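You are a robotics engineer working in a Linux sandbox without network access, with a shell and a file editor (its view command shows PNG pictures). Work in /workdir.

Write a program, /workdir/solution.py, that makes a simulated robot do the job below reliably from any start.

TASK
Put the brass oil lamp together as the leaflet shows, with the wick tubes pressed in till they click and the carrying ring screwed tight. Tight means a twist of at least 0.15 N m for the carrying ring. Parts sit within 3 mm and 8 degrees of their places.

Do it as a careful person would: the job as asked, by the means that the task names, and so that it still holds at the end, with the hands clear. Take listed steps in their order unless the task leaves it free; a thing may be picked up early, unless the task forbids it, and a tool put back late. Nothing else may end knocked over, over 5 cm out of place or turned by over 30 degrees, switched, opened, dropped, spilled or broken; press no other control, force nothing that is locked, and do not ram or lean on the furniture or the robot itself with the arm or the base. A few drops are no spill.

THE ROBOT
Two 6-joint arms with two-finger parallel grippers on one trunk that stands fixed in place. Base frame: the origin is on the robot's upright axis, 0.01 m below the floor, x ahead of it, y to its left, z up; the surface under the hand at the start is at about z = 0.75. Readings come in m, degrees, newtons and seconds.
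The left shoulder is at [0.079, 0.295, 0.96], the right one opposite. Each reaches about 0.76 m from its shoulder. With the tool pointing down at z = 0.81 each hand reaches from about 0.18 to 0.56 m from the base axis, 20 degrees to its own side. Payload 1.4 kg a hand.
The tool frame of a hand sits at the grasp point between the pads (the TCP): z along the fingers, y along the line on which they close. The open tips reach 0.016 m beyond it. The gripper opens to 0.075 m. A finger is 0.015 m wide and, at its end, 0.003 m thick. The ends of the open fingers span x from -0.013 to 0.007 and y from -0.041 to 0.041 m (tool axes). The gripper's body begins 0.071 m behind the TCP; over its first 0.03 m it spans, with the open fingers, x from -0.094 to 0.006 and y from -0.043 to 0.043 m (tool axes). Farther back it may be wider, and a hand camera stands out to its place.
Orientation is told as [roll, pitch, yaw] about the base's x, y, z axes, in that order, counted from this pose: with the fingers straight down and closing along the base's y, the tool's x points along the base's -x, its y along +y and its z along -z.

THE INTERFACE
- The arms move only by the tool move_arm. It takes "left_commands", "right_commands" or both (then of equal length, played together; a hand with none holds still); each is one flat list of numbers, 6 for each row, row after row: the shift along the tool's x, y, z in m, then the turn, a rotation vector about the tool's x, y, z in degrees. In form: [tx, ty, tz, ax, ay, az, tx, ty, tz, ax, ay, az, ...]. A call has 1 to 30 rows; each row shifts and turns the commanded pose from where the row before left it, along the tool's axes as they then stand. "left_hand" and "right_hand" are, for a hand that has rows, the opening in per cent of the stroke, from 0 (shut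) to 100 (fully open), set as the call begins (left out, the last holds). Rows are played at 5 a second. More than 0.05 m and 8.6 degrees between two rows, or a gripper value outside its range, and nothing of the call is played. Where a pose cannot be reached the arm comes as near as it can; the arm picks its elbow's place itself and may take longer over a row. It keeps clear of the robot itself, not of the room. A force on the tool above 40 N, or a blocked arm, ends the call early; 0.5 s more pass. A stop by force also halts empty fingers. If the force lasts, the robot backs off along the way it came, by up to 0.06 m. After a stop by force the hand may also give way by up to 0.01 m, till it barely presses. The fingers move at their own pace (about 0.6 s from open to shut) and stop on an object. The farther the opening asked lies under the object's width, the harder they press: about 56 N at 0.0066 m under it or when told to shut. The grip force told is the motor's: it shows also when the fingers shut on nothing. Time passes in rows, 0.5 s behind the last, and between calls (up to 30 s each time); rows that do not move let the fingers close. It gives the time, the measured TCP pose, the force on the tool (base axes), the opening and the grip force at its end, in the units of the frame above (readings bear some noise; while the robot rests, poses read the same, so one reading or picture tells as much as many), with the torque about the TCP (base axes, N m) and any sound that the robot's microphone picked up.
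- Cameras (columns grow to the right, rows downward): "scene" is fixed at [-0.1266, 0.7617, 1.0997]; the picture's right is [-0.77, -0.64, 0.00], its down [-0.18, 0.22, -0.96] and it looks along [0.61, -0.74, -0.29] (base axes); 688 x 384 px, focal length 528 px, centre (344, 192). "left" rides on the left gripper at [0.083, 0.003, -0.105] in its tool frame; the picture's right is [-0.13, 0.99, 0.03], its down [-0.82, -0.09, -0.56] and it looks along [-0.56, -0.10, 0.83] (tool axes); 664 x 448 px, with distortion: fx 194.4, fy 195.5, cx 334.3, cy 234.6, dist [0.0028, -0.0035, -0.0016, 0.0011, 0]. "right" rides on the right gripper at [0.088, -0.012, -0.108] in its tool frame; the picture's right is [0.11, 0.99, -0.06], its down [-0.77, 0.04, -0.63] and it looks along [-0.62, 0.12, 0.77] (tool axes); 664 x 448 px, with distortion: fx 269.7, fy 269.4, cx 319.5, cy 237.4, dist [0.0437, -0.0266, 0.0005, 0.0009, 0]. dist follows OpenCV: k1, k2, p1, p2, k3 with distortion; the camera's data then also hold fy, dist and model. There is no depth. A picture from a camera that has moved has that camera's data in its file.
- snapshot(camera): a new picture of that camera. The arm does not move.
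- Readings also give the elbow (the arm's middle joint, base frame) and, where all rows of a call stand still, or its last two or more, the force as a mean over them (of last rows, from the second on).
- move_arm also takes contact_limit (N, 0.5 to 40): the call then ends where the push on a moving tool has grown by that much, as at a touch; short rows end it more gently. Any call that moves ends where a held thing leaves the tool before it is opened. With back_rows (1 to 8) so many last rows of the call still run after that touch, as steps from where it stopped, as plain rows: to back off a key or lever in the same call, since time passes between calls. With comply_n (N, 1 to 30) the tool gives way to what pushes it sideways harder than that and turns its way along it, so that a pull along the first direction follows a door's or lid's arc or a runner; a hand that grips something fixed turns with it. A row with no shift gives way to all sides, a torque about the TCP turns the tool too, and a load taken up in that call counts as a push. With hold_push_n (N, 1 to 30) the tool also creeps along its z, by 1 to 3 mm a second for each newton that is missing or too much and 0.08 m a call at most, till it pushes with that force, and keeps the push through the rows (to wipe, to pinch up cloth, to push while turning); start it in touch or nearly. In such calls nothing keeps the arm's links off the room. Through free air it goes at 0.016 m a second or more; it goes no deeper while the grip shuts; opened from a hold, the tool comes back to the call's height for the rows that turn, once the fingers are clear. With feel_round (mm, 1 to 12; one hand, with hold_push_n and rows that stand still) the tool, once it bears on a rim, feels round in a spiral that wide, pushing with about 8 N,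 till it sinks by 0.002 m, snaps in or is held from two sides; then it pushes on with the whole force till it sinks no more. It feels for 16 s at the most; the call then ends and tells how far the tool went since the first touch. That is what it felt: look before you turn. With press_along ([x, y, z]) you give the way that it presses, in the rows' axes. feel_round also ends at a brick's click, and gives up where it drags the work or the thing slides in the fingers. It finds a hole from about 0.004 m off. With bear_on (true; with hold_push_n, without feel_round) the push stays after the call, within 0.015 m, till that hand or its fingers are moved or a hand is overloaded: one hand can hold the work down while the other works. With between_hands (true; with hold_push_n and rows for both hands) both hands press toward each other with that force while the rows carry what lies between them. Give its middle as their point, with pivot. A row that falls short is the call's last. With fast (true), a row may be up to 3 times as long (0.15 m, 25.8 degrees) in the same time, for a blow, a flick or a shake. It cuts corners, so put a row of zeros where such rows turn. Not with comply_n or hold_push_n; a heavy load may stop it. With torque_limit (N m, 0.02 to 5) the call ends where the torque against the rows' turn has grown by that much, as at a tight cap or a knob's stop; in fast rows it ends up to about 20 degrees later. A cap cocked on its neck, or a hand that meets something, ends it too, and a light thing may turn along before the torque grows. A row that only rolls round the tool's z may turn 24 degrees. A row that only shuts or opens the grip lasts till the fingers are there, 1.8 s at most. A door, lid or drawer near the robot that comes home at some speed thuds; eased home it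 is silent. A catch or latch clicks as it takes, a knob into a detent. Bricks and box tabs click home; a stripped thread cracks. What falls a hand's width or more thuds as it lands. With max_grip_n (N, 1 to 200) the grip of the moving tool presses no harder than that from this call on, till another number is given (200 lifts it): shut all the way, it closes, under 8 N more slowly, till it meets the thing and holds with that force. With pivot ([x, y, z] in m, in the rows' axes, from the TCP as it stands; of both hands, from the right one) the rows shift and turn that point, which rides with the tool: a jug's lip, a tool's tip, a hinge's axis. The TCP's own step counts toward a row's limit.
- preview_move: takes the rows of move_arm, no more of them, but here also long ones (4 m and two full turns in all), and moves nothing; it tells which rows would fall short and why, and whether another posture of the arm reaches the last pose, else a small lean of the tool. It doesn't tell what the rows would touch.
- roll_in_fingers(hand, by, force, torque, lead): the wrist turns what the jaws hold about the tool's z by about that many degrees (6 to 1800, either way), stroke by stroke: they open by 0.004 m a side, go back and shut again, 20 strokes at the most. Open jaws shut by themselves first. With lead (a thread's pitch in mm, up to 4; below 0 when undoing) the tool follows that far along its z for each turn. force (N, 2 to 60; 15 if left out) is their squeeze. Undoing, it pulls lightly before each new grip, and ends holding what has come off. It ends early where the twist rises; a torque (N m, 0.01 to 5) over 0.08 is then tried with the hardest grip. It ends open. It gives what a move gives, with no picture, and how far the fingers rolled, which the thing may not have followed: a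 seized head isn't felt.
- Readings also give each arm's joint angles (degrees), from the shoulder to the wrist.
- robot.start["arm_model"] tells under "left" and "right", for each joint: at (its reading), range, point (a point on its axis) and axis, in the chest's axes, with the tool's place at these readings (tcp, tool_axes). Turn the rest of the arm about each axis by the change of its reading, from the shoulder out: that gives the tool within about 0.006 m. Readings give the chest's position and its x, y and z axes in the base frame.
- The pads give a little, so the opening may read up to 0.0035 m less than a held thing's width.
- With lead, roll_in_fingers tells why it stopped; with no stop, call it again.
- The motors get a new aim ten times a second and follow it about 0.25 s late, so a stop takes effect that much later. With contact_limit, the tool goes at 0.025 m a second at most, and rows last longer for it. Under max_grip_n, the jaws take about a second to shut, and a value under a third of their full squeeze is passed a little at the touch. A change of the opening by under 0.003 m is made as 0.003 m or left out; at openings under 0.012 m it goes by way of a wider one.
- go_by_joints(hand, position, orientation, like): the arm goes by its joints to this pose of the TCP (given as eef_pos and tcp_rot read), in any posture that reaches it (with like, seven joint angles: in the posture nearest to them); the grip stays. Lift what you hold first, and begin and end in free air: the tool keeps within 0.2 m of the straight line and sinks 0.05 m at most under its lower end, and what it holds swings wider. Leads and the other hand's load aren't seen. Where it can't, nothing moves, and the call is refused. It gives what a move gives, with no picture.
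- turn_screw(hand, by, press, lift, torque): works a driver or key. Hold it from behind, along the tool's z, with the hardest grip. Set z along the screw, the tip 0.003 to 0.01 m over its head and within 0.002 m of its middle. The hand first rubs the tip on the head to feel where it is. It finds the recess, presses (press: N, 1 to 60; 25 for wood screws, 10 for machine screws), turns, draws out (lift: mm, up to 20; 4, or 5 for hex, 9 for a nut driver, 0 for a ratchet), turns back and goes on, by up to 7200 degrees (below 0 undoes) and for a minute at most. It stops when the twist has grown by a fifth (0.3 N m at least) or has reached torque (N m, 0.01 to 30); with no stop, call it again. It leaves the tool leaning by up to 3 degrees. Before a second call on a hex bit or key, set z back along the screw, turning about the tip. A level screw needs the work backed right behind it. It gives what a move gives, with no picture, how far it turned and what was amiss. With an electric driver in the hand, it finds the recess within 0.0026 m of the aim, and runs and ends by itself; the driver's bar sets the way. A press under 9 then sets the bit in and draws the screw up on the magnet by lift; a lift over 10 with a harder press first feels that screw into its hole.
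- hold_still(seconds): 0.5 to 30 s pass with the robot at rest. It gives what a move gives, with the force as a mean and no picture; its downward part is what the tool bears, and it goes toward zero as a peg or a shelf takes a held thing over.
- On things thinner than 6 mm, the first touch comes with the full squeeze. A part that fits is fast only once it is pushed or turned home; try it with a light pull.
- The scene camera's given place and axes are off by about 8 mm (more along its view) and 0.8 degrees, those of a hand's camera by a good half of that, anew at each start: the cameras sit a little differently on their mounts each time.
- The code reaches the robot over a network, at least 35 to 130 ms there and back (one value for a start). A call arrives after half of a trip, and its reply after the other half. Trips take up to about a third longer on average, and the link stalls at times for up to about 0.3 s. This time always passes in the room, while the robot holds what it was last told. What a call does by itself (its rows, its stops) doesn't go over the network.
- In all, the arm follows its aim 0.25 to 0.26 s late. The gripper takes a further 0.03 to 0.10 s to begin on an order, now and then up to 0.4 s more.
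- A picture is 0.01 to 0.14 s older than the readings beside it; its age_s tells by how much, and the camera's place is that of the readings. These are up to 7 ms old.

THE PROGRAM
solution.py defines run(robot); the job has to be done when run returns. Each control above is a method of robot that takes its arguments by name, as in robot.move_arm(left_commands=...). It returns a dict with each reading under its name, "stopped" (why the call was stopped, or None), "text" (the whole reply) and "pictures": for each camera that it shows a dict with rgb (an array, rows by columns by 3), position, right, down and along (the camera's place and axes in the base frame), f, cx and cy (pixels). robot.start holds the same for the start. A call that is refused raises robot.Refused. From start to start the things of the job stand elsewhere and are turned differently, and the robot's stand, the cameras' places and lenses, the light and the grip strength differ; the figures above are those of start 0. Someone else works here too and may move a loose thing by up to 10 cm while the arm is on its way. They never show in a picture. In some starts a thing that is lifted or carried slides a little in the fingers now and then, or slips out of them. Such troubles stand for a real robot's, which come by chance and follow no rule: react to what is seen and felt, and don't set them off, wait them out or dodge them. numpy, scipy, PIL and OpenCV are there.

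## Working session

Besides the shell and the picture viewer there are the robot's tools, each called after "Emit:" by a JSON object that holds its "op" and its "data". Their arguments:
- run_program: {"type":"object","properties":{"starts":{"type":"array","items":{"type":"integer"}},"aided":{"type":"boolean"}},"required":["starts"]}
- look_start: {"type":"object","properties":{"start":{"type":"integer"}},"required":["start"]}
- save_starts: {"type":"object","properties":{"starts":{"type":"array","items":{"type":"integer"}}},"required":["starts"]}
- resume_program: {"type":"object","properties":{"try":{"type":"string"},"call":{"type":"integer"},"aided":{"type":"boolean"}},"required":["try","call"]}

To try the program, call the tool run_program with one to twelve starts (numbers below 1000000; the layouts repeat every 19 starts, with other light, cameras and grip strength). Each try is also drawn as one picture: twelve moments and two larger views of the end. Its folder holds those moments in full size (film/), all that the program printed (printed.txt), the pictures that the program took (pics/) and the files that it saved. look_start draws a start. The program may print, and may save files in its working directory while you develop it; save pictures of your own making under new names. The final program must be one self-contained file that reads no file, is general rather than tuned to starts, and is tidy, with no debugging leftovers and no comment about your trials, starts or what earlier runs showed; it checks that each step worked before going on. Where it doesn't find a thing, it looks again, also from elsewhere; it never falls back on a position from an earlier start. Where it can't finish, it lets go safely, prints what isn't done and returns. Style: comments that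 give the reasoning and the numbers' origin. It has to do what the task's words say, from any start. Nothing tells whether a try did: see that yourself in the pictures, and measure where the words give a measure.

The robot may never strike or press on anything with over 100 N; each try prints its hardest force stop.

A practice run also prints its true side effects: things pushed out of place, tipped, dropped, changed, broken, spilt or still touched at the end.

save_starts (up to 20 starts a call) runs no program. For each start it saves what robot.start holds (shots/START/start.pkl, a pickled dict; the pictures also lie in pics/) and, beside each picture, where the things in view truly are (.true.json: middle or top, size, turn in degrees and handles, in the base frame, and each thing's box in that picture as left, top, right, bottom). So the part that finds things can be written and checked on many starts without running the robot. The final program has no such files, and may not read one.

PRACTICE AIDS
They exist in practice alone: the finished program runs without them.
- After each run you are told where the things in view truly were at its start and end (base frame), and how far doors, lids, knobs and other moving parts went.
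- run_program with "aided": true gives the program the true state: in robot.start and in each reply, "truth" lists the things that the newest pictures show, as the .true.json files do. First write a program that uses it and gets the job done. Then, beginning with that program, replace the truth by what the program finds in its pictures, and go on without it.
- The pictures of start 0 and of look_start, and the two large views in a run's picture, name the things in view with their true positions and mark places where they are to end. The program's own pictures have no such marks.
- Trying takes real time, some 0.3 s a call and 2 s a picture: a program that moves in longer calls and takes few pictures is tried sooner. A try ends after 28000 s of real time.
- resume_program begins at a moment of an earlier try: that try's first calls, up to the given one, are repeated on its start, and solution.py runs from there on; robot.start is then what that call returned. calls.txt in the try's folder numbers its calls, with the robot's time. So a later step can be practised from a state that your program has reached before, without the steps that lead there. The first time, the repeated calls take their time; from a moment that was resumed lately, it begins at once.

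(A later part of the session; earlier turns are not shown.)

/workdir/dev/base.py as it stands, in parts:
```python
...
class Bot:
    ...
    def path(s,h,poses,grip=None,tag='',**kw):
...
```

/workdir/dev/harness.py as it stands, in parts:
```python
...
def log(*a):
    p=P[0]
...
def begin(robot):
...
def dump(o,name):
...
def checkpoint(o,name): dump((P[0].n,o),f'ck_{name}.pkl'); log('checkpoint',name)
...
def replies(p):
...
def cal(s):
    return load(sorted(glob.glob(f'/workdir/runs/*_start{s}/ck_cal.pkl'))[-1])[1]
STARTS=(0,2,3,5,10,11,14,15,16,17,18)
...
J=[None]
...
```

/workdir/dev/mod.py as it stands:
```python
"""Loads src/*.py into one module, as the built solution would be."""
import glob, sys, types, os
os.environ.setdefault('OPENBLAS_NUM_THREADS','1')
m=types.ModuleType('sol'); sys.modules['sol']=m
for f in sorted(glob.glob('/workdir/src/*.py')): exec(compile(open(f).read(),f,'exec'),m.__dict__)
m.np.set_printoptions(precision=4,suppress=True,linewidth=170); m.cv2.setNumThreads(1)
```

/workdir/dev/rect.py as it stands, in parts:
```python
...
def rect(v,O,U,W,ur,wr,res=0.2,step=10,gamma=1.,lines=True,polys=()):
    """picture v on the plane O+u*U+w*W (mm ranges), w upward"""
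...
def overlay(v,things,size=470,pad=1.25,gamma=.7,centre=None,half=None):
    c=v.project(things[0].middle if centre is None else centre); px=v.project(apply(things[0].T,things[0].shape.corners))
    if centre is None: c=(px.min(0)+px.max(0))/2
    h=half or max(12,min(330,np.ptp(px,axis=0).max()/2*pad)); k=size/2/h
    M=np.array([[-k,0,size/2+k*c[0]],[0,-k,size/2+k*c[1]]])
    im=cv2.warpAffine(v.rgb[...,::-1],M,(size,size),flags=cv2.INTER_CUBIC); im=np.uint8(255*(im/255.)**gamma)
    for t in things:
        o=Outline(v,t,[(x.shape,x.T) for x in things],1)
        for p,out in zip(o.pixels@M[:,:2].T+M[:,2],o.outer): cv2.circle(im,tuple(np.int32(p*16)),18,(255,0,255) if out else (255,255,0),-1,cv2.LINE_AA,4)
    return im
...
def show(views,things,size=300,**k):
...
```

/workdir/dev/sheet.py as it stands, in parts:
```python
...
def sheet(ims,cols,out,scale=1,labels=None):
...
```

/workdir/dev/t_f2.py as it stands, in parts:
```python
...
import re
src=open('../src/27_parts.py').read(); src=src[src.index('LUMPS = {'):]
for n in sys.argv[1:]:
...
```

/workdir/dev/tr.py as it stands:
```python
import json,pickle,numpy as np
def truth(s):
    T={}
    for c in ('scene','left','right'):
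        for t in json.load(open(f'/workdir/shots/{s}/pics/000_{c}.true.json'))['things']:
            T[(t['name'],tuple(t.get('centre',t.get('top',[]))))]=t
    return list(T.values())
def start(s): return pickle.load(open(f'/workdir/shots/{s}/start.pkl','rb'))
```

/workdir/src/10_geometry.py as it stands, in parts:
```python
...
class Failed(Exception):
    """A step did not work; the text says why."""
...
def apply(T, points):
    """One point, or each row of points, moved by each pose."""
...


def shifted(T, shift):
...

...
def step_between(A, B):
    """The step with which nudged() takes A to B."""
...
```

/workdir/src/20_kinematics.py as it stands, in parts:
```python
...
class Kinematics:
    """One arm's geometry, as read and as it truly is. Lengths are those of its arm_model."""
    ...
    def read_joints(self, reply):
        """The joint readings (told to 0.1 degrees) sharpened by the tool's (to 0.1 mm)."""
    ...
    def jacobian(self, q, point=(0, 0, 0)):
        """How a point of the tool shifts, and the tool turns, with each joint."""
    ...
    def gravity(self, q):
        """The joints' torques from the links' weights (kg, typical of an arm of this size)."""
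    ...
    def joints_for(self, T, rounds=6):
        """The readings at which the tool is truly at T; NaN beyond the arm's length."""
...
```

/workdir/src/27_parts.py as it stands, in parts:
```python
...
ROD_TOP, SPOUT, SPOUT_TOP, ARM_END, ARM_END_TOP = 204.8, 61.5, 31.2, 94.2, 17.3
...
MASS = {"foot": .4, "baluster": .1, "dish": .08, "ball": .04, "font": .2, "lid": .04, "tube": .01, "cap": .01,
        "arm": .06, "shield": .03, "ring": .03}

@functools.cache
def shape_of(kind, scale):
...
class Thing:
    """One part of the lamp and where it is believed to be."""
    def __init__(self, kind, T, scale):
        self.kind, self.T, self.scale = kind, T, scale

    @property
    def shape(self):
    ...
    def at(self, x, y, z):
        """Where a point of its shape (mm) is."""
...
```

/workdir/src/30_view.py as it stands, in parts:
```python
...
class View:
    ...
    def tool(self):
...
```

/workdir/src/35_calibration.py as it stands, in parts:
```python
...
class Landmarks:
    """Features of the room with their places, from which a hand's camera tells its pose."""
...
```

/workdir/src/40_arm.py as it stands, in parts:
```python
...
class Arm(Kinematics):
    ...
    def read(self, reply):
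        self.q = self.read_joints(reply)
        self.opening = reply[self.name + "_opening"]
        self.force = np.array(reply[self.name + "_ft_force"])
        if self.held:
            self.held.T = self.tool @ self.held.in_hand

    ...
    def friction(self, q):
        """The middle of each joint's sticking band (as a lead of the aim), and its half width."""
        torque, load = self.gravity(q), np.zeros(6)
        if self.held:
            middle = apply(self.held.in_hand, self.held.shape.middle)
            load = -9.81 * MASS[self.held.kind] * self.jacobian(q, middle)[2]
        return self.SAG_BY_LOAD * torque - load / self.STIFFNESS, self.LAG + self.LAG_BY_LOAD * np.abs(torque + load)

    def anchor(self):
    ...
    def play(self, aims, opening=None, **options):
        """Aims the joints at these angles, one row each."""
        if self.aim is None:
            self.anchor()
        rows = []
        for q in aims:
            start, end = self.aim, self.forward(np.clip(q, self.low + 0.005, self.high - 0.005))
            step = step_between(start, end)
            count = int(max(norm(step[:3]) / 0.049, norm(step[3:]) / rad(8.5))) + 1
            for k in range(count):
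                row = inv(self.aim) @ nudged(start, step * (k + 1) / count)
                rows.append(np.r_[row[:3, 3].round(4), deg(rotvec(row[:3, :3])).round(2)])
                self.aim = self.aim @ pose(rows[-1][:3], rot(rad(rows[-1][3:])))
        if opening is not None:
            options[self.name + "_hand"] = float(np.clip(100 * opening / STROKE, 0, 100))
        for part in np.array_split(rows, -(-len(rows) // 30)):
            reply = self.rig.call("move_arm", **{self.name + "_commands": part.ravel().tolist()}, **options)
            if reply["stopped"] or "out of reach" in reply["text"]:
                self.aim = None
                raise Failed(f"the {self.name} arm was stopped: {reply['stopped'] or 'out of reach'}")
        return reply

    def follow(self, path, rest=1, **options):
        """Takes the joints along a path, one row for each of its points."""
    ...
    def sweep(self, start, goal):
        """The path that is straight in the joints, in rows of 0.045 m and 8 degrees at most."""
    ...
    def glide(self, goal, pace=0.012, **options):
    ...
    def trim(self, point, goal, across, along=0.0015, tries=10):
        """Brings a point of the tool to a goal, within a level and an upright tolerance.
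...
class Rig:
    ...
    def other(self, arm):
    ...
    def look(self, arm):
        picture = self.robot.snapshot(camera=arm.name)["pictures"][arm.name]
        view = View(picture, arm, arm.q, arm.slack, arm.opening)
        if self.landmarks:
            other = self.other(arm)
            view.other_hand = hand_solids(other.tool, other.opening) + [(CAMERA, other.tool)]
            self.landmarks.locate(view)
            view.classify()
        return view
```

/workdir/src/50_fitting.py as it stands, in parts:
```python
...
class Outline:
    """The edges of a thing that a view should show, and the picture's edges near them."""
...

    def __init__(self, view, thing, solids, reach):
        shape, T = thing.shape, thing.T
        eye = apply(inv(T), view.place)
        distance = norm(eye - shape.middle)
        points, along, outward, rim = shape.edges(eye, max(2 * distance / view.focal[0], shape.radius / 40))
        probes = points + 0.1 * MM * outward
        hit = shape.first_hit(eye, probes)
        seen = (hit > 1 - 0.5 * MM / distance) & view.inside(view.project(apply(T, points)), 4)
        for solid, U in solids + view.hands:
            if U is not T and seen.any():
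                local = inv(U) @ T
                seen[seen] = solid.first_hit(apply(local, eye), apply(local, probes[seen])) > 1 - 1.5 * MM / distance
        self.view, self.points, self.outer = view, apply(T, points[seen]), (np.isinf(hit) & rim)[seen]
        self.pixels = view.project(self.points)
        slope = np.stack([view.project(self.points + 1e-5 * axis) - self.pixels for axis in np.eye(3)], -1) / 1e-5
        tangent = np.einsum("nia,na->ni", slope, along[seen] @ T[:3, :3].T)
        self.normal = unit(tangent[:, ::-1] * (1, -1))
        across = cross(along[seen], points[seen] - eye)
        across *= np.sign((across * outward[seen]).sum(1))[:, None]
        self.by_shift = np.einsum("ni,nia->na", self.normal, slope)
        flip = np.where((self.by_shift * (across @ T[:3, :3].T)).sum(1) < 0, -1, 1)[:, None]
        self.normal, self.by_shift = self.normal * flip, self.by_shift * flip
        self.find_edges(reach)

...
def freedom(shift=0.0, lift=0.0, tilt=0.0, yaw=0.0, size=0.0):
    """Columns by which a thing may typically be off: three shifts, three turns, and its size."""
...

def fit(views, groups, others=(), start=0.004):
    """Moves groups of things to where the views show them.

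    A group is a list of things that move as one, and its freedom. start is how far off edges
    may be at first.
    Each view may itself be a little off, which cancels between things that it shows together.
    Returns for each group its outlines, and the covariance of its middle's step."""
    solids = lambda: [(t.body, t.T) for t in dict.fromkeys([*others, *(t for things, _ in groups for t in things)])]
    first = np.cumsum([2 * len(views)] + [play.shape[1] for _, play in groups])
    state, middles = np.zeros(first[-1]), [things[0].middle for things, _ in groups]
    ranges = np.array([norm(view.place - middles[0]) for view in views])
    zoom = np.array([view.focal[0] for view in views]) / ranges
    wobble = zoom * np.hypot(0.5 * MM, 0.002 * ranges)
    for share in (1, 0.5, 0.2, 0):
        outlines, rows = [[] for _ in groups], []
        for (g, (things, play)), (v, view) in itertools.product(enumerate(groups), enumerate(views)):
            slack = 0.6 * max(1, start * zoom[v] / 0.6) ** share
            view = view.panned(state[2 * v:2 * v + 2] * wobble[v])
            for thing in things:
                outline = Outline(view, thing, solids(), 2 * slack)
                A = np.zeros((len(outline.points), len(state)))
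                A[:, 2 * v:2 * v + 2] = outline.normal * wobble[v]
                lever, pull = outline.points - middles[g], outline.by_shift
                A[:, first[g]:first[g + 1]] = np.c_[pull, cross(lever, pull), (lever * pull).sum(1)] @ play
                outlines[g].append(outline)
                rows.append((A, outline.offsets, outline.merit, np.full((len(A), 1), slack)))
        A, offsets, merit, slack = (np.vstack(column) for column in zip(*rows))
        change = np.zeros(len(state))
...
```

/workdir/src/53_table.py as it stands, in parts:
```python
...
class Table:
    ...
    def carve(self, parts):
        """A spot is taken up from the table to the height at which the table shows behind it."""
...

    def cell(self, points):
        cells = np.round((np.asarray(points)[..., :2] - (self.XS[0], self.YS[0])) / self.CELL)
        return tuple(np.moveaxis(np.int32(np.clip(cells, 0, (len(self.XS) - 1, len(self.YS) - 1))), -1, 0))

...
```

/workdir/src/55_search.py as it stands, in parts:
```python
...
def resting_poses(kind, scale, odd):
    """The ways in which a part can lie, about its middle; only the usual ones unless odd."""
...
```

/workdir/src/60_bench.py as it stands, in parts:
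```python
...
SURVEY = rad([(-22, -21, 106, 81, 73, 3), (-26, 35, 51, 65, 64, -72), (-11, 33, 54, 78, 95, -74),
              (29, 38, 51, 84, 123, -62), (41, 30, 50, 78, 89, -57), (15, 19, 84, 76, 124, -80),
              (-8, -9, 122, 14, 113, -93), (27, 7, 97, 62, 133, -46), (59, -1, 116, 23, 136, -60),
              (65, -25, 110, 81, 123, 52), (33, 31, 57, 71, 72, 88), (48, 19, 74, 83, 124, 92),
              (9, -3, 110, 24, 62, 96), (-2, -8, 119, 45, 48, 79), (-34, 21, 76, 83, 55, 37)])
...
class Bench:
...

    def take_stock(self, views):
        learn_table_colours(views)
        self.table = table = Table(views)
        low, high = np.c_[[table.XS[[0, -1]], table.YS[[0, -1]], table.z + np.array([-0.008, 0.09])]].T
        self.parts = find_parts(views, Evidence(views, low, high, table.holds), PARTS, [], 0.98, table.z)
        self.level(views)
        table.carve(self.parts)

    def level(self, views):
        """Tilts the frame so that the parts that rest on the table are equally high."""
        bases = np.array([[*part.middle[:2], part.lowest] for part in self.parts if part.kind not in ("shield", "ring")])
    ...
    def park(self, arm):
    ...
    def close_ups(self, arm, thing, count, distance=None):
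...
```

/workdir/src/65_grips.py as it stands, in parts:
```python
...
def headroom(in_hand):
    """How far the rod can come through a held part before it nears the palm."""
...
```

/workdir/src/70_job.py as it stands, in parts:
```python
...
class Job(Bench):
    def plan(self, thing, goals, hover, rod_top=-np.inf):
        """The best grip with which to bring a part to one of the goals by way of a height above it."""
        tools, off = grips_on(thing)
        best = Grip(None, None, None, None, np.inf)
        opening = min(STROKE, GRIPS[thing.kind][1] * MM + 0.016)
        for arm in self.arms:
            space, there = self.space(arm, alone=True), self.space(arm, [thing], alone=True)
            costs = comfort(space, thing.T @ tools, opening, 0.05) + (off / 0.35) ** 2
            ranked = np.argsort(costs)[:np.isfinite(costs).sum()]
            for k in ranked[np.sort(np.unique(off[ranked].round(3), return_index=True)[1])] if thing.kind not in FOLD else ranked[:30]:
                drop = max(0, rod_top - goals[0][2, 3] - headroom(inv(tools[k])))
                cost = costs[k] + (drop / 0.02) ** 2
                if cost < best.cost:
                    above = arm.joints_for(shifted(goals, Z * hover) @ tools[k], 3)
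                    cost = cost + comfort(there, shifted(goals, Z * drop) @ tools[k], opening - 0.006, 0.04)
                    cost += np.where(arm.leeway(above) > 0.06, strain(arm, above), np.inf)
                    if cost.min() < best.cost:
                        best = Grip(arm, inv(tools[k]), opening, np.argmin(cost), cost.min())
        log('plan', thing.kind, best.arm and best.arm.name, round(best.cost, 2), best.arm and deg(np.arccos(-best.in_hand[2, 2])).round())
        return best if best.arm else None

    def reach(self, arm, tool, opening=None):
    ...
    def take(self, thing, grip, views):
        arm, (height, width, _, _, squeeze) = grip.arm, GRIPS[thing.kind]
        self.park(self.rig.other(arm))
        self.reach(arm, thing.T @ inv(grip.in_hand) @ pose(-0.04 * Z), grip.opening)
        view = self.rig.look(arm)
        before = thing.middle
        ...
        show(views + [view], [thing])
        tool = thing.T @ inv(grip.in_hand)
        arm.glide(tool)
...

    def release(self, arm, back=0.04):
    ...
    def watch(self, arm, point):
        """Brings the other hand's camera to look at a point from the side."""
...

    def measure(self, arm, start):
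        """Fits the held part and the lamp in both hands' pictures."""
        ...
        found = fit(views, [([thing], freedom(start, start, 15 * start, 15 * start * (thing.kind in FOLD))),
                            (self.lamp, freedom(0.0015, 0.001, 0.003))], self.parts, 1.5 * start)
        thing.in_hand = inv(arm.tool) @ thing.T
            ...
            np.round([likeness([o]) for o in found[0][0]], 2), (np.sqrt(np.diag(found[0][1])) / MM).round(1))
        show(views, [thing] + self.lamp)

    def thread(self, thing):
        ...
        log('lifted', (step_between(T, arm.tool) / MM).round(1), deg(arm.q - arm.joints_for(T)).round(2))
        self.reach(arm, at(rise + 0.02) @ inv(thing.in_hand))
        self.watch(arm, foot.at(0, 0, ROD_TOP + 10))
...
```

```bash
cd /workdir; ./sh . 0 999 1; cat > dev/qs.py <<'E'
from harness import *
d=sorted(glob.glob('/workdir/runs/*'+sys.argv[1].strip('.')+'*'))[-1]; a,b,n=int(sys.argv[2]),int(sys.argv[3]),sys.argv[4]
import tr; K=Kinematics(n,tr.start(14)); q0=None
for c,name,k,r in replies(d+'/replies.pkl'):
    if a<=c<=b and name!='snapshot':
        q=K.read_joints(r)
        print(c,name[:4],len(k.get(n+'_commands',[]))//6,deg(q).round(1) if q0 is None else ((q-q0)*1e3).round(1),r[n+'_ft_force'],r[n+'_opening']); q0=q
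E
cd dev; python qs.py . 125 161 left
```

```text
/workdir/runs/021_start14 9
125 move 7 [ 27.8  50.7  86.7 -11.4  89.4   4.2] [-0.4, -0.1, -4.0] 0.0277
126 go_b 0 [ 1.7 -0.3  1.5  1.8  0.1 -1.7] [-0.2, 0.2, -2.3] 0.0277
127 move 14 [ 224.1 -776.1  430.1  345.9  -26.1  -10.6] [1.6, -1.8, -1.2] 0.0277
129 go_b 0 [0. 0. 0. 0. 0. 0.] [2.8, -2.0, -1.9] 0.0277
130 move 0 [0. 0. 0. 0. 0. 0.] [2.4, -2.0, -1.8] 0.0277
133 move 4 [ -2.3  10.2  39.7 -59.8  10.1   5. ] [0.0, 0.6, 0.0] 0.0275
136 move 3 [-0.7 -1.   1.1 -2.7 -1.9  0.7] [0.3, -0.2, -1.3] 0.0275
137 move 3 [ 1.8 -1.   0.3  0.5  0.1  1.1] [-0.1, 0.1, -1.4] 0.0275
138 move 3 [ 0.6 -0.2  0.7 -0.5  5.6  0.1] [1.0, -0.3, -1.7] 0.0275
139 move 3 [-0.1  0.8 -0.5 -0.4  1.8 -0. ] [0.1, -0.4, -1.3] 0.0275
140 move 3 [-0.1 -0.  -0.3 -0.5  0.1 -0.1] [0.5, -0.1, -1.2] 0.0275
141 move 3 [-1.  -0.   0.4 -1.2 -3.9 -0.2] [0.6, -1.2, -1.6] 0.0275
142 move 3 [-0.4 -0.1 -0.4  1.2 -3.5 -0.1] [-0.2, 0.1, -0.6] 0.0275
143 move 3 [ 0.7  0.1  0.3 -1.2 -0.   0.2] [1.6, -0.5, -0.9] 0.0275
144 move 3 [ 1.  -0.1 -0.1 -0.4  3.9  0.1] [-0.2, -0.6, -1.4] 0.0275
145 move 3 [ 0.2 -0.2  0.7 -1.   4.7  0. ] [0.5, -0.4, -1.8] 0.0275
148 move 3 [ -1.3  -0.2  -0.1  -0.1 -10.9  -0.3] [1.6, -0.9, -1.2] 0.0275
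149 move 3 [-0.3  0.6 -0.8  1.2 -6.5  0. ] [0.7, 0.2, -1.3] 0.0275
150 move 3 [-0.  -0.2  0.6 -1.5  1.2 -0.1] [-0.5, -0.4, -0.8] 0.0275
151 move 3 [ 1.1 -0.1 -0.2  0.   2.7  0.3] [0.5, -0.1, -1.7] 0.0275
152 move 3 [-1.   0.   0.1 -3.9  4.8 -0. ] [1.2, -0.6, -0.4] 0.0275
153 move 3 [ 0.9  0.1  0.1  0.5 -1.2 -1.6] [0.3, -0.4, -1.5] 0.0275
154 move 3 [-0.3  0.   0.  -0.1 -2.3 -0.1] [0.2, -0.7, -1.5] 0.0275
155 move 3 [-0.8 -0.2  0.4 -3.4 -1.7  0.2] [1.3, -1.3, -1.1] 0.0275
156 move 3 [-1.4  0.1 -0.7  1.5 -3.5  0.2] [1.7, -0.4, -1.4] 0.0275
157 move 3 [-0.  -0.1 -0.3 -0.1 -5.2  0. ] [1.5, -0.3, -1.7] 0.0275
158 move 6 [  0.2  12.9  -2.4 -11.8   0.1  -2. ] [-1.9, 1.2, 1.7] 0.0275
159 move 8 [   1.8   36.2   87.5 -254.7   18.8    3.6] [2.4, -0.9, 4.1] 0.0269
160 move 11 [   1.5   63.8   55.  -195.9   -3.     5.4] [2.8, -1.8, 5.2] 0.0252
161 move 15 [ -0.4 103.8  78.4   8.8   3.3  -5.3] [-0.3, -0.8, 0.7] 0.0076
```

View /workdir/tmp/s.png

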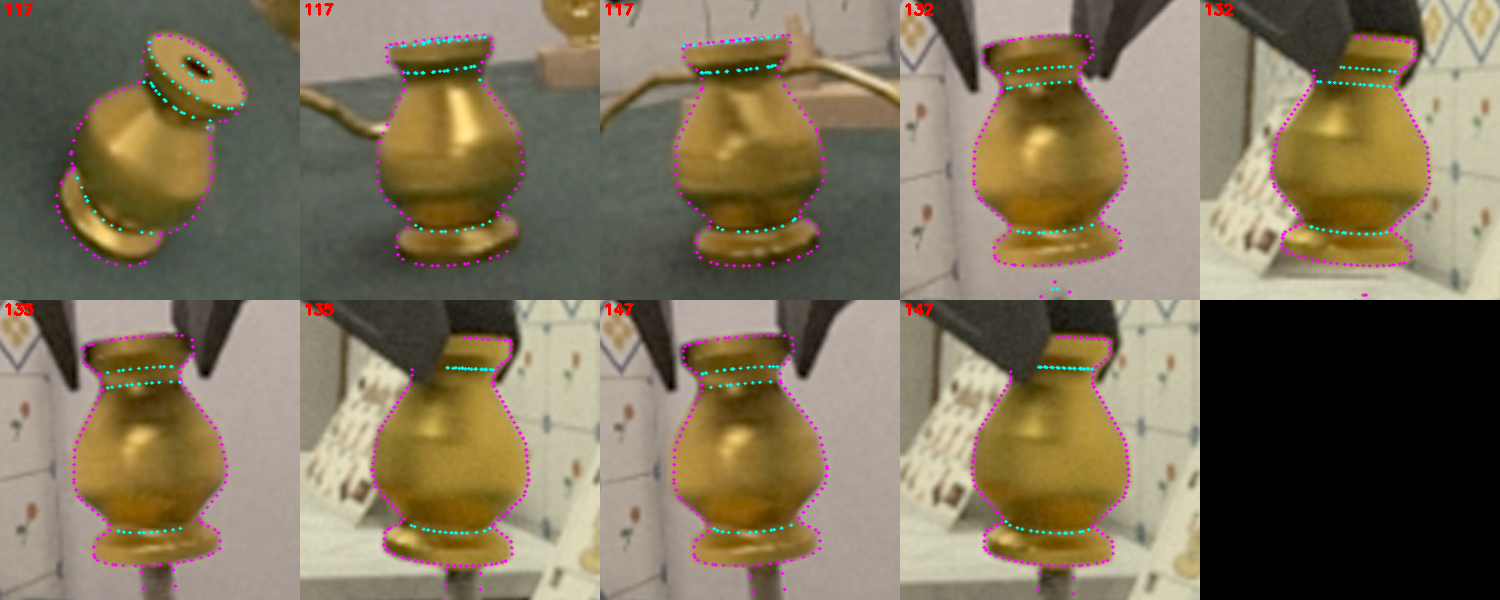

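```bash
cd /workdir && python - <<'E'
p='src/50_fitting.py'; s=open(p).read()
s=s.replace("def __init__(self, view, thing, solids, reach):","def __init__(self, view, thing, solids, reach, focus=None):")
s=s.replace('''        distance = norm(eye - shape.middle)
        points, along, outward, rim = shape.edges(eye, max(2 * distance / view.focal[0], shape.radius / 40))
''','''        distance = norm(view.place - (thing.middle if focus is None else focus))
        edges = shape.edges(eye, max(2 * distance / view.focal[0], shape.radius / 40 * (focus is None)))
        near = slice(None) if focus is None else norm(apply(T, edges[0]) - focus, axis=1) < 0.06
        points, along, outward, rim = (values[near] for values in edges)
''')
s=s.replace("def fit(views, groups, others=(), start=0.004):","def fit(views, groups, others=(), start=0.004, focus=None):")
s=s.replace("[things[0].middle for things, _ in groups]","[things[0].middle if focus is None else focus for things, _ in groups]")
s=s.replace("solids(), 2 * slack)","solids(), 2 * slack, focus)")
open(p,'w').write(s)

p='src/40_arm.py'; s=open(p).read()
s=s.replace('''        torque, load = self.gravity(q), np.zeros(6)
        if self.held:
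            middle = apply(self.held.in_hand, self.held.shape.middle)
            load = -9.81 * MASS[self.held.kind] * self.jacobian(q, middle)[2]
        return self.SAG_BY_LOAD * torque - load / self.STIFFNESS, self.LAG + self.LAG_BY_LOAD * np.abs(torque + load)
''','''        torque, load = self.gravity(q), self.held.mass * self.load_per_kg(q) if self.held else 0
        return self.SAG_BY_LOAD * torque - load / self.STIFFNESS, self.LAG + self.LAG_BY_LOAD * np.abs(torque + load)

    def load_per_kg(self, q):
        return -9.81 * self.jacobian(q, apply(self.held.in_hand, self.held.shape.middle))[2]

    def weigh(self, goal):
        """Corrects the held part's mass by how far the joints have sagged from where they were sent."""
        sag = self.load_per_kg(self.q) / self.STIFFNESS
        self.held.mass += sag @ (self.q - self.joints_for(goal)) / (sag @ sag + (0.003 / (0.3 * self.held.mass)) ** 2)
''')
s=s.replace('''        for arm in self.arms:
            arm.read(reply)
''','''        for arm in self.arms:
            arm.read(reply)
        self.heard += reply.get("heard") or ""
''')
open(p,'w').write(s)

p='src/27_parts.py'; s=open(p).read()
a=s.index('MASS ='); b=s.index('@functools.cache')
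s=s[:a]+'''MASS = {"foot": 1.1, "baluster": .2, "dish": .2, "ball": .08, "font": .45, "lid": .09, "tube": .025, "cap": .018,
        "arm": .12, "shield": .05, "ring": .06}


'''+s[b:]
s=s.replace("self.kind, self.T, self.scale = kind, T, scale\n","self.kind, self.T, self.scale = kind, T, scale\n        self.mass, self.in_hand = MASS[kind] * scale ** 3, None\n")
open(p,'w').write(s)

p='src/70_job.py'; s=open(p).read()
s=s.replace("def measure(self, arm, start):","def measure(self, arm, start, focus):").replace("(self.lamp, freedom(0.0015, 0.001, 0.003))], self.parts, 1.5 * start)","(self.lamp, freedom(0.0015, 0.001))], self.parts, max(0.002, 1.5 * start), focus)")
s=s.replace("        show(views, [thing] + self.lamp)","        show(views, [thing] + self.lamp, centre=focus, half=.033)")
a=s.index("        self.reach(arm, at(rise + 0.02)")
s=s[:a]+'''        arm.weigh(T)
        log('mass', thing.mass)
        T = at(rise + 0.02) @ inv(thing.in_hand)
        self.reach(arm, T)
        arm.weigh(T)
        log('mass', thing.mass)
        top = foot.at(0, 0, ROD_TOP)
        self.watch(arm, top + 0.01 * Z)
        self.measure(arm, 0.002, top + 0.01 * Z)
        for attempt in range(5):
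            arm.glide(at(rise + 0.004) @ inv(thing.in_hand), 0.005)
            self.measure(arm, 0.001, top)
            ok = arm.trim(apply(thing.in_hand, mouth), apply(at(rise + 0.003), mouth), 0.4 * MM, tries=6)
            log('trimmed', ok, (step_between(at(rise), thing.T) / MM).round(1))
            q = arm.q.copy()
            arm.follow(q + np.outer(np.linspace(0, 0.012, 6)[1:] / -arm.jacobian(q)[2, 1], np.eye(6)[1]))
            log('entered', (step_between(at(rise), thing.T) / MM).round(1), arm.force)
            if thing.T[2, 3] < at(rise)[2, 3] - 0.004:
                break
            self.measure(arm, 0.001, top)
            log('missed', (step_between(at(rise), thing.T) / MM).round(1), arm.force)
        else:
            raise Failed("no entry")
        drop = max(0, (ROD_TOP - seat) * MM * foot.scale - headroom(thing.in_hand))
        for height in np.linspace(rise - 0.009, drop, 2 + int(rise / 0.04))[1:]:
            arm.glide(at(height) @ inv(thing.in_hand), 0.008)
            log('lowered', round(height, 4), (step_between(at(height), thing.T) / MM).round(1), arm.force, arm.opening)
            if thing.T[2, 3] > at(height)[2, 3] + 0.015:
                raise Failed("jammed")
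        self.measure(arm, 0.003, thing.middle)
        self.release(arm)
        thing.T = at(0)
        self.lamp.append(thing)
'''
s=s.replace("        self.park(self.rig.other(arm))\n        self.reach(arm, thing.T","        thing.mass = MASS[thing.kind] * thing.scale ** 3\n        self.park(self.rig.other(arm))\n        self.reach(arm, thing.T")
open(p,'w').write(s)
p='dev/rect.py'; s=open(p).read()
s=s.replace("h=half or max","h=half*v.focal[0]/norm(v.place-centre) if half else max")
s=s.replace("o=Outline(v,t,[(x.shape,x.T) for x in things],1)","o=Outline(v,t,[(x.body,x.T) for x in things],1,centre)").replace("tuple(np.int32(p*16)),18,","tuple(np.int32(p*16)),10,")
open(p,'w').write(s)
E
sed -i "s/show(views, \[thing\] + self.lamp, centre/show([o.view for o in found[0][0]], [thing] + self.lamp, centre/" src/70_job.py
```

```text
(no output)
```

Emit:
{"op": "resume_program", "data": {"try": "020_start14", "call": 106}}

```text
start 14: the program ran to its end; ended at 459 s after 185 calls; force stops 0; side effects: none; picture: runs/022_start14/film.png
truly, at the start (base frame, m): lamp foot middle [0.466, 0.017, 0.84], turned -89.0 degrees; brass baluster middle [0.597, 0.005, 0.76], turned -157.0 degrees; drip dish middle [0.487, 0.241, 0.748], turned -67.0 degrees; ribbed ball middle [0.437, 0.335, 0.749], turned -149.0 degrees; four-spout oil font middle [0.427, -0.194, 0.756], turned 113.0 degrees; font lid middle [0.317, -0.083, 0.749], turned -123.0 degrees; snuffer cap middle [0.33, 0.478, 0.751], turned -128.0 degrees; snuffer cap middle [0.496, 0.152, 0.751], turned -135.0 degrees; snuffer cap middle [0.522, 0.303, 0.745], turned -9.0 degrees; snuffer cap middle [0.431, 0.165, 0.751], turned 158.0 degrees; shade arm middle [0.709, -0.063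, 0.759], turned -145.0 degrees; brass shield middle [0.497, -0.319, 0.78], turned -173.0 degrees; brass shield middle [0.556, -0.313, 0.78], turned -77.0 degrees; wick tube middle [0.502, 0.346, 0.746], turned 131.0 degrees; wick tube middle [0.205, 0.234, 0.746], turned 176.0 degrees; wick tube middle [0.354, 0.08, 0.746], turned 175.0 degrees
truly, at the end (base frame, m): lamp foot middle [0.407, -0.022, 0.84], turned -88.0 degrees; brass baluster middle [0.407, -0.022, 0.788], turned -170.0 degrees; drip dish middle [0.407, -0.022, 0.82], turned -64.0 degrees; ribbed ball middle [0.407, -0.022, 0.841], turned -155.0 degrees; four-spout oil font middle [0.407, -0.022, 0.87], turned 138.0 degrees; font lid middle [0.317, -0.083, 0.749], turned -123.0 degrees; snuffer cap middle [0.33, 0.478, 0.751], turned -128.0 degrees; snuffer cap middle [0.496, 0.152, 0.751], turned -135.0 degrees; snuffer cap middle [0.522, 0.303, 0.745], turned -9.0 degrees; snuffer cap middle [0.431, 0.165, 0.751], turned 158.0 degrees; shade arm middle [0.709, -0.063, 0.759], turned -145.0 degrees; wick tube middle [0.502, 0.346, 0.746], turned 131.0 degrees; wick tube middle [0.205, 0.234, 0.746], turned 176.0 degrees; wick tube middle [0.354, 0.08, 0.746], turned 175.0 degrees; wick tube middle [0.285, 0.096, 0.746], turned 110.0 degrees; carrying ring middle [0.455, -0.31, 0.786], turned -104.0 degrees
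```

```bash
cd /workdir; ./lg 80 170; ./sh . 0 999 .7
```

```text
== /workdir/runs/022_start14
114 194s examine baluster moved [-2.9  0.3  1.3] [0.46 0.56]
114 194s plan baluster left 0.0 60.0
117 199s take baluster moved [ 0.  -0.2 -0.2] [0.47 0.57 0.46]
123 208s   closed 0.0281 [  0.2   0.7   0.4 -10.5 -10.7  -4.4]
124 210s lifted [-0.6  0.  -1.2  1.   7.   0.6] [-0.05  0.03 -0.21  0.52 -0.12  0.21]
124 210s mass 0.2315897326775475
126 214s mass 0.21443465045276913
131 220s measure [ 0.4 -0.4 -0.4  6.1 -5.9 -0. ] lamp [-0.4 -0.  -0.8  0.   0.   0. ] [0.72 0.6 ] [ 0.4  0.5  0.3 10.2  7.1  0.   0. ]
134 222s measure [-1.1 -1.2 -0.1  2.8  0.8 -0. ] lamp [0.3 0.1 1.1 0.  0.  0. ] [0.74 0.59] [0.4 0.5 0.3 8.8 6.4 0.  0. ]
139 230s trimmed True [-0.2 -0.3  4.1 -1.8 -4.3 -0.3]
140 232s entered [-0.4  0.1 -6.4 15.9 11.9  1.8] [-1.2  0.9 -1.9]
141 234s lowered 0.1342 [-1.7 -1.3  1.   0.5 -1.5 -5.3] [0. 0. 0.] 0.0281
142 236s lowered 0.1006 [-1.9 -1.4  0.7  0.4 -1.5 -4.3] [ 0.4 -0.4  0.5] 0.0281
143 238s lowered 0.0671 [-2.2 -1.3  0.4  1.6  0.2 -5.1] [-0.8  0.   0.1] 0.0281
144 240s lowered 0.0335 [-2.1 -1.5 -1.   4.2  2.2 -5.5] [ 0.  -0.3 -0.7] 0.0279
145 242s lowered 0.0 [-1.8 -1.5  0.6  2.8  1.6 -4.7] [-0.3  0.  -0.1] 0.0279
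147 242s measure [ 1.1  1.2  0.2 -8.9 -7.6  0. ] lamp [-0.8 -0.1 -1.5  0.   0.   0. ] [0.63 0.  ] [ 0.6  0.6  0.5 19.7 19.2  0.   0. ]
149 245s checkpoint baluster
157 261s examine dish moved [-0.4  2.1  0.2] [0.49 0.79]
157 261s plan dish right 0.48 52.0
163 277s take dish moved [ 0.4 -0.3 -1. ] [0.49 0.69 0.29]
170 287s   closed 0.0195 [  1.7   2.9   9.5   2.7 -20.2  -8.8]
171 289s lifted [-0.3 -1.8 -1.  -3.7  2.3 -1.1] [-0.03 -0.45  0.79 -0.13  0.08 -0.09]
171 289s mass 0.1886742517516195
173 293s mass 0.22293933145271852
178 299s measure [-2.7 -1.2 -2.1  4.7 13.3 -0. ] lamp [ 0.7 -0.1 -0.3  0.   0.   0. ] [0.45 0.51] [0.4 0.4 0.2 1.8 1.7 0.  0. ]
181 301s measure [-0.   0.2  0.4  0.8 -0.7  0. ] lamp [-0.1 -0.1 -0.3  0.   0.   0. ] [0.45 0.6 ] [0.4 0.4 0.2 1.7 1.6 0.  0. ]
184 306s trimmed True [ 0.2 -0.1  3.2 -7.7 -1.9 -4.7]
185 308s entered [ 1.4  0.9 -0.5 -9.2  0.4 -4.3] [-3.7 -1.6  1.4]
187 308s measure [  0.9  -1.4   0.7 -12.9  12.8  -0. ] lamp [-0.1  0.5 -0.1  0.   0.   0. ] [0.48 0.63] [0.4 0.4 0.2 1.7 1.6 0.  0. ]
187 308s missed [  2.4  -1.    0.2 -22.1  13.2  -4.3] [-3.7 -1.6  1.4]
190 310s measure [-0.7 -0.1 -1.1 -1.6  4.3  0. ] lamp [ 0.2 -0.4 -0.1  0.   0.   0. ] [0.49 0.62] [0.4 0.4 0.2 1.7 1.6 0.  0. ]
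196 318s trimmed True [-0.2 -0.5  2.  -2.7  9.2 -6.2]
197 319s entered [ -0.4  -0.2  -6.7 -14.8  23.9  -6.2] [-0.1 -0.9 -0.6]
198 322s lowered 0.0922 [-0.2 -0.1  0.4 -3.8 -1.1  1.7] [ 0.3 -0.4 -0.1] 0.0195
199 323s lowered 0.0615 [ 0.2 -0.6  0.9 -1.4 -4.2 -1.1] [ 1.2  0.1 -1. ] 0.0195
200 325s lowered 0.0307 [ 0.7 -1.6  1.5 -2.6 -4.9 -4.1] [ 0.7  0.3 -0.7] 0.0195
201 327s lowered 0.0 [ 0.3 -0.8  1.7 -3.9 -2.1 -0. ] [-0.4  0.1  0.4] 0.0195
203 327s measure [ -0.4   0.3   0.3  17.5 -20.4   0. ] lamp [ 0.2 -1.   0.4  0.   0.   0. ] [0.57 0.56] [0.4 0.3 0.4 2.7 2.  0.  0. ]
205 330s checkpoint dish
213 346s examine ball moved [-0.5 -0.8  0.3] [0.51 0.5 ]
213 346s plan ball left 0.52 48.0
216 352s take ball moved [-0.   0.   0.1] [0.45 0.51 0.42]
220 359s   closed 0.026 [-0.1 -0.2  0.9 -1.8 -7.6 -1.1]
221 361s lifted [-0.6 -0.2 -0.1  0.1 -0.5 -0.1] [ 0.16 -0.13  0.17 -0.1   0.07  0.06]
221 361s mass 0.07767426684237104
223 366s mass 0.08687995252856036
228 371s measure [-0.   0.3  0.2 -0.9 12.6  0. ] lamp [-0.5  1.1 -0.1  0.   0.   0. ] [0.71 0.59] [ 0.6  0.7  0.4 16.2 16.5  0.   0. ]
231 373s measure [-0.5 -0.5 -0.3  2.7 -1.6 -0. ] lamp [-0.   0.4 -0.   0.   0.   0. ] [0.68 0.55] [ 0.5  0.6  0.4 11.8 11.8  0.   0. ]
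233 376s trimmed True [-0.1  0.5  3.5  4.8  5.1  6.1]
234 378s entered [ 0.5  0.7 -6.7 19.9 20.7  8. ] [-0.1  1.2  0. ]
235 380s lowered 0.069 [ 0.5  0.2 -0.2 -1.5 -1.6  7.2] [0.7 0.1 0.5] 0.026
236 382s lowered 0.0345 [ 0.3  0.2  1.6 -1.5 -5.4  3.5] [0.7 0.9 0.2] 0.026
237 384s lowered 0.0 [ 0.3  0.4  1.7 -1.4 -4.   4.1] [ 0.3 -0.5  1.2] 0.026
239 384s measure [-0.1 -0.5  0.1 -1.3  7.8  0. ] lamp [0.1 0.2 0.5 0.  0.  0. ] [0.43 0.  ] [ 1.1  1.2  0.4 23.9 25.6  0.   0. ]
241 388s checkpoint ball
249 402s examine font moved [-0.4  0.5  0.4] [0.44 0.46]
249 402s plan font right 0.01 34.0
252 408s take font moved [ 0.1  0.2 -0.3] [0.46 0.46 0.39]
258 417s   closed 0.0556 [ 0.8 -0.5  0.4  7.4 -9.5 -0.3]
259 419s lifted [  2.8   0.7   2.9   2.7 -15.1   1.2] [ 0.18 -0.39 -0.01 -0.52 -0.05 -0.01]
259 419s mass 0.36255087044241163
261 424s mass 0.32631534140151025
266 430s measure [-0.9  0.2 -1.1  2.5 -9.4 -9. ] lamp [-0.2 -0.7 -0.6  0.   0.   0. ] [0.39 0.57] [0.4 0.4 0.3 4.  3.9 7.1 0. ]
269 432s measure [ 0.1  0.5  0.2 -2.1  3.6 -5.2] lamp [0.4 0.3 0.1 0.  0.  0. ] [0.39 0.61] [0.4 0.3 0.3 3.3 2.9 4.4 0. ]
275 441s trimmed False [  0.1  -0.8   1.9 -11.6  -2.7  -9.3]
276 442s entered [ -0.6  -0.4  -0.6 -15.1   1.4  -7.5] [-1.8 -1.2 -0.5]
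278 442s measure [ 1.2 -1.   0.5 -1.6 -0.9  7.4] lamp [-0.3  0.9  0.   0.   0.   0. ] [0.37 0.57] [0.3 0.3 0.3 3.3 3.  4.3 0. ]
278 442s missed [  0.9  -2.3  -0.1 -16.7   0.3  -0.1] [-1.8 -1.2 -0.5]
281 444s measure [-0.6 -0.1 -0.7  2.1  1.   1.8] lamp [ 0.1 -0.4  0.5  0.   0.   0. ] [0.37 0.6 ] [0.4 0.3 0.3 3.6 3.3 5.4 0. ]
283 448s trimmed True [ 0.  -0.2  2.9  2.7  1.7 -1.6]
284 450s entered [ -0.7   0.  -11.  -18.2  24.7  -0.9] [-2.2 -2.3 -4.5]
285 451s lowered 0.0548 [-0.3 -0.4 -1.3 -5.5  1.6  1.9] [ 3.3  3.2 -3.5] 0.0556
286 453s lowered 0.0274 [-0.1 -0.5 -0.7 -2.9  4.3 -2.1] [ 0.2 -0.6 -1.5] 0.0556
287 455s lowered 0.0 [-0.1 -0.3  0.1  0.6 -1.7 -0.4] [ 1.6  0.2 -2.4] 0.0556
289 455s measure [ 0.7  0.6  1.   4.6 -4.5 -9.1] lamp [ 0.5 -0.  -0.7  0.   0.   0. ] [0.26 0.4 ] [0.3 0.3 0.3 2.8 2.2 3.2 0. ]
291 458s checkpoint font
/workdir/runs/022_start14 44
```

```bash
cd /workdir; python - <<'E'
import cv2,glob,sys; sys.path.insert(0,'dev'); from sheet import sheet
ims=[]
for n in (134,181,187,231,278):
    im=cv2.imread(glob.glob(f'runs/022_start14/show_{n:04d}*')[0]); ims+=[im[:,:300],im[:,300:]]
sheet(ims[::2]+ims[1::2],5,'tmp/s.png')
E
```

```text
(no output)
```

View /workdir/tmp/s.png

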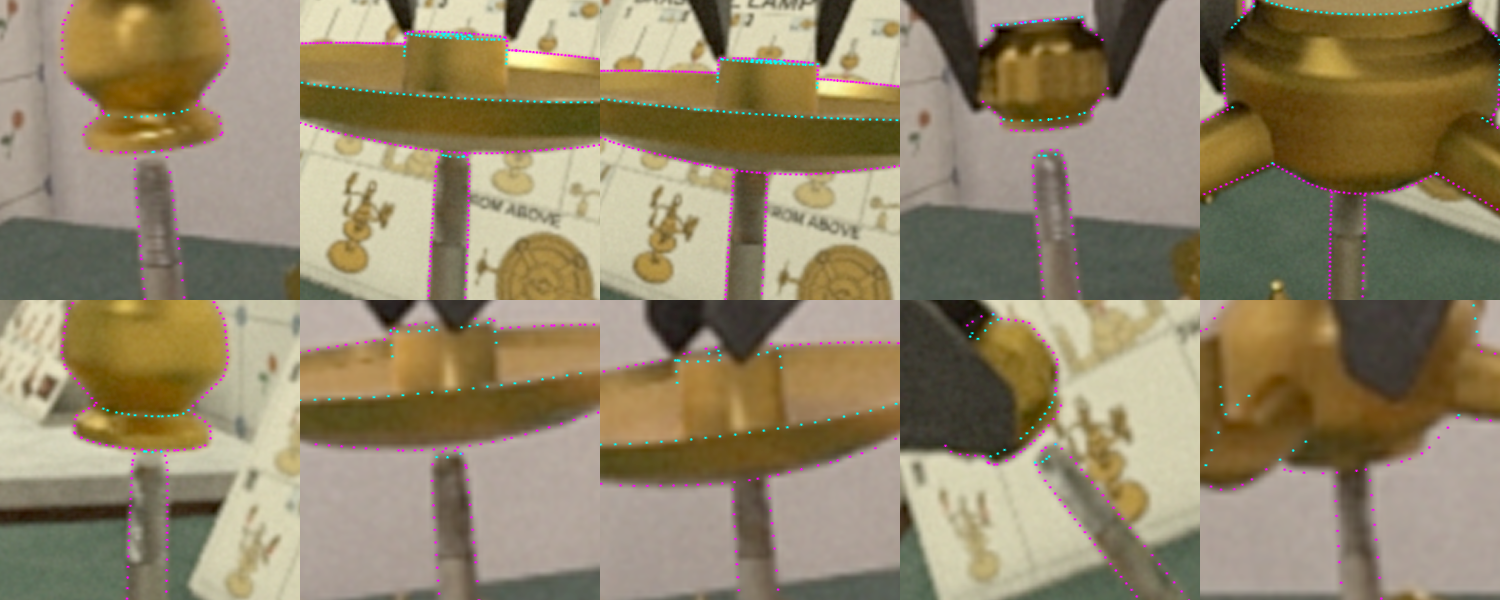

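```bash
cd /workdir/dev; python qs.py . 163 171 right; cd ..; ./sh . 163 163 1.3
```

```text
164 move 6 [53.9 74.7 48.6  1.  97.3  9.2] [-4.4, -5.9, 2.4] 0.038
165 move 3 [ 2.  -0.2 -6.6  5.8  9.3  0.3] [-0.5, -0.4, -0.6] 0.038
166 move 3 [-1.5  0.2  0.1 -0.2  6.8 -0.1] [-0.2, 0.7, -0.3] 0.038
167 move 3 [  0.1  13.7 -13.    1.3  -5.3  -0.1] [-1.4, -0.6, -1.0] 0.038
168 move 3 [ 1.  -2.2 -0.8 15.1  0.4  0.2] [0.5, 0.2, -0.6] 0.038
169 move 5 [  0.9 -18.7   2.6 -15.    8.8   0.3] [-0.4, 1.3, 0.7] 0.038
170 move 4 [ 0.4 -0.1  3.6 -0.1  1.4 -0.4] [0.9, 2.1, 1.3] 0.0195
171 move 7 [  2.8 -99.4  -4.1 109.7   0.3  -0.3] [0.4, -0.6, -3.6] 0.0195
/workdir/runs/022_start14 3
```

View /workdir/tmp/s.png

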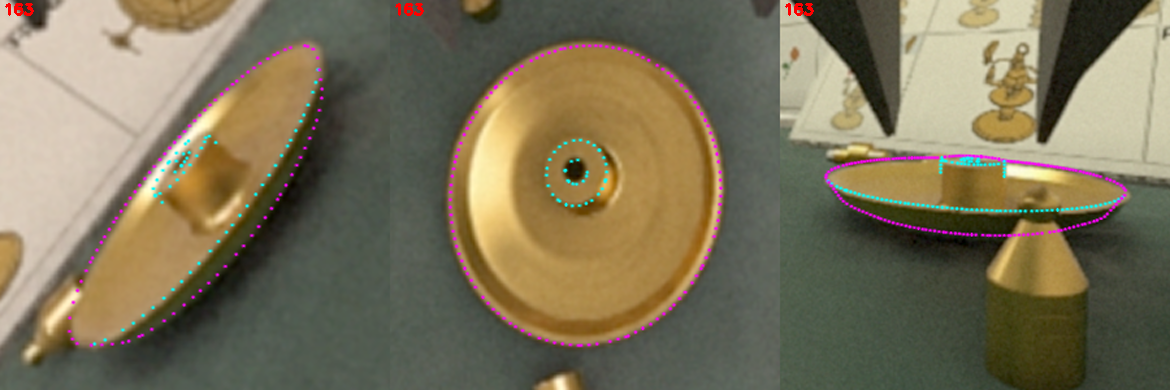

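```bash
cd /workdir && python - <<'E'
p='src/53_table.py'; s=open(p).read()
s=s.replace('''    def cell(self''','''    def specks(self):
        """The places of small things that stand by themselves."""
        labels, _ = ndimage.label(ndimage.binary_dilation(self.heights > 0))
        spots = [self.spots[(labels == label).ravel() & (self.heights > 0.005).ravel()] for label in range(1, labels.max() + 1)]
        return [np.r_[s.mean(0), self.z + 0.008] for s in spots if 3 <= len(s) <= 80 and self.margin[self.cell(s)].min() > 0.01]

    def cell(self''')
open(p,'w').write(s)
p='src/60_bench.py'; s=open(p).read()
s=s.replace('''        table.carve(self.parts)
''','''        table.carve(self.parts)
        lying = resting_poses("tube", 1, False)[0]
        self.parts += [Thing("tube", shifted(lying, place), self.parts[0].scale) for place in table.specks()]
''',1)
s=s.replace('''    def take_stock(self, views):
''','''    def survey(self):
        views = []
        for arm in self.arms:
            arm.glide(shifted(arm.tool, Z * max(0.005, 1.01 - arm.tool[2, 3])), rest=0)
            arm.follow(arm.sweep(arm.q, PARK))
        for arm in self.arms:
            for q in [*SURVEY, PARK]:
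                arm.follow(arm.sweep(arm.q, q), rest=3)
                views.append(self.rig.look(arm))
        self.rig.landmarks = Landmarks(views, True)
        return views

    def take_stock(self, views):
''')
open(p,'w').write(s)
E
cat > solution.py <<'E'
import sys; sys.path.insert(0,'/workdir/dev')
from rect import *
@guarded
def run(robot):
    robot=begin(robot); j=J[0]=Job(Rig(robot)); V=j.survey(); checkpoint(j.rig,'cal'); j.take_stock(V); checkpoint(j,'stock')
    D=[]
    for p in sorted([p for p in j.parts if p.kind in('ball','cap','tube','dish','ring')],key=lambda p:p.middle[1]):
        D.append((p,j.close_ups(j.arms[int(p.middle[1]<0)],p,3+(p.kind=='dish')))); log(p.kind,p.middle,len(D[-1][1]))
    dump((j,D),'close.pkl')
E
free -m; df -h . | tail -1; du -sh runs
```

```text
               total        used        free      shared  buff/cache   available
Mem:            3984         338        3672          13         194        3645
Swap:              0           0           0
/dev/vda        252G  5.4G   76G   7% /
3.8G	runs
```

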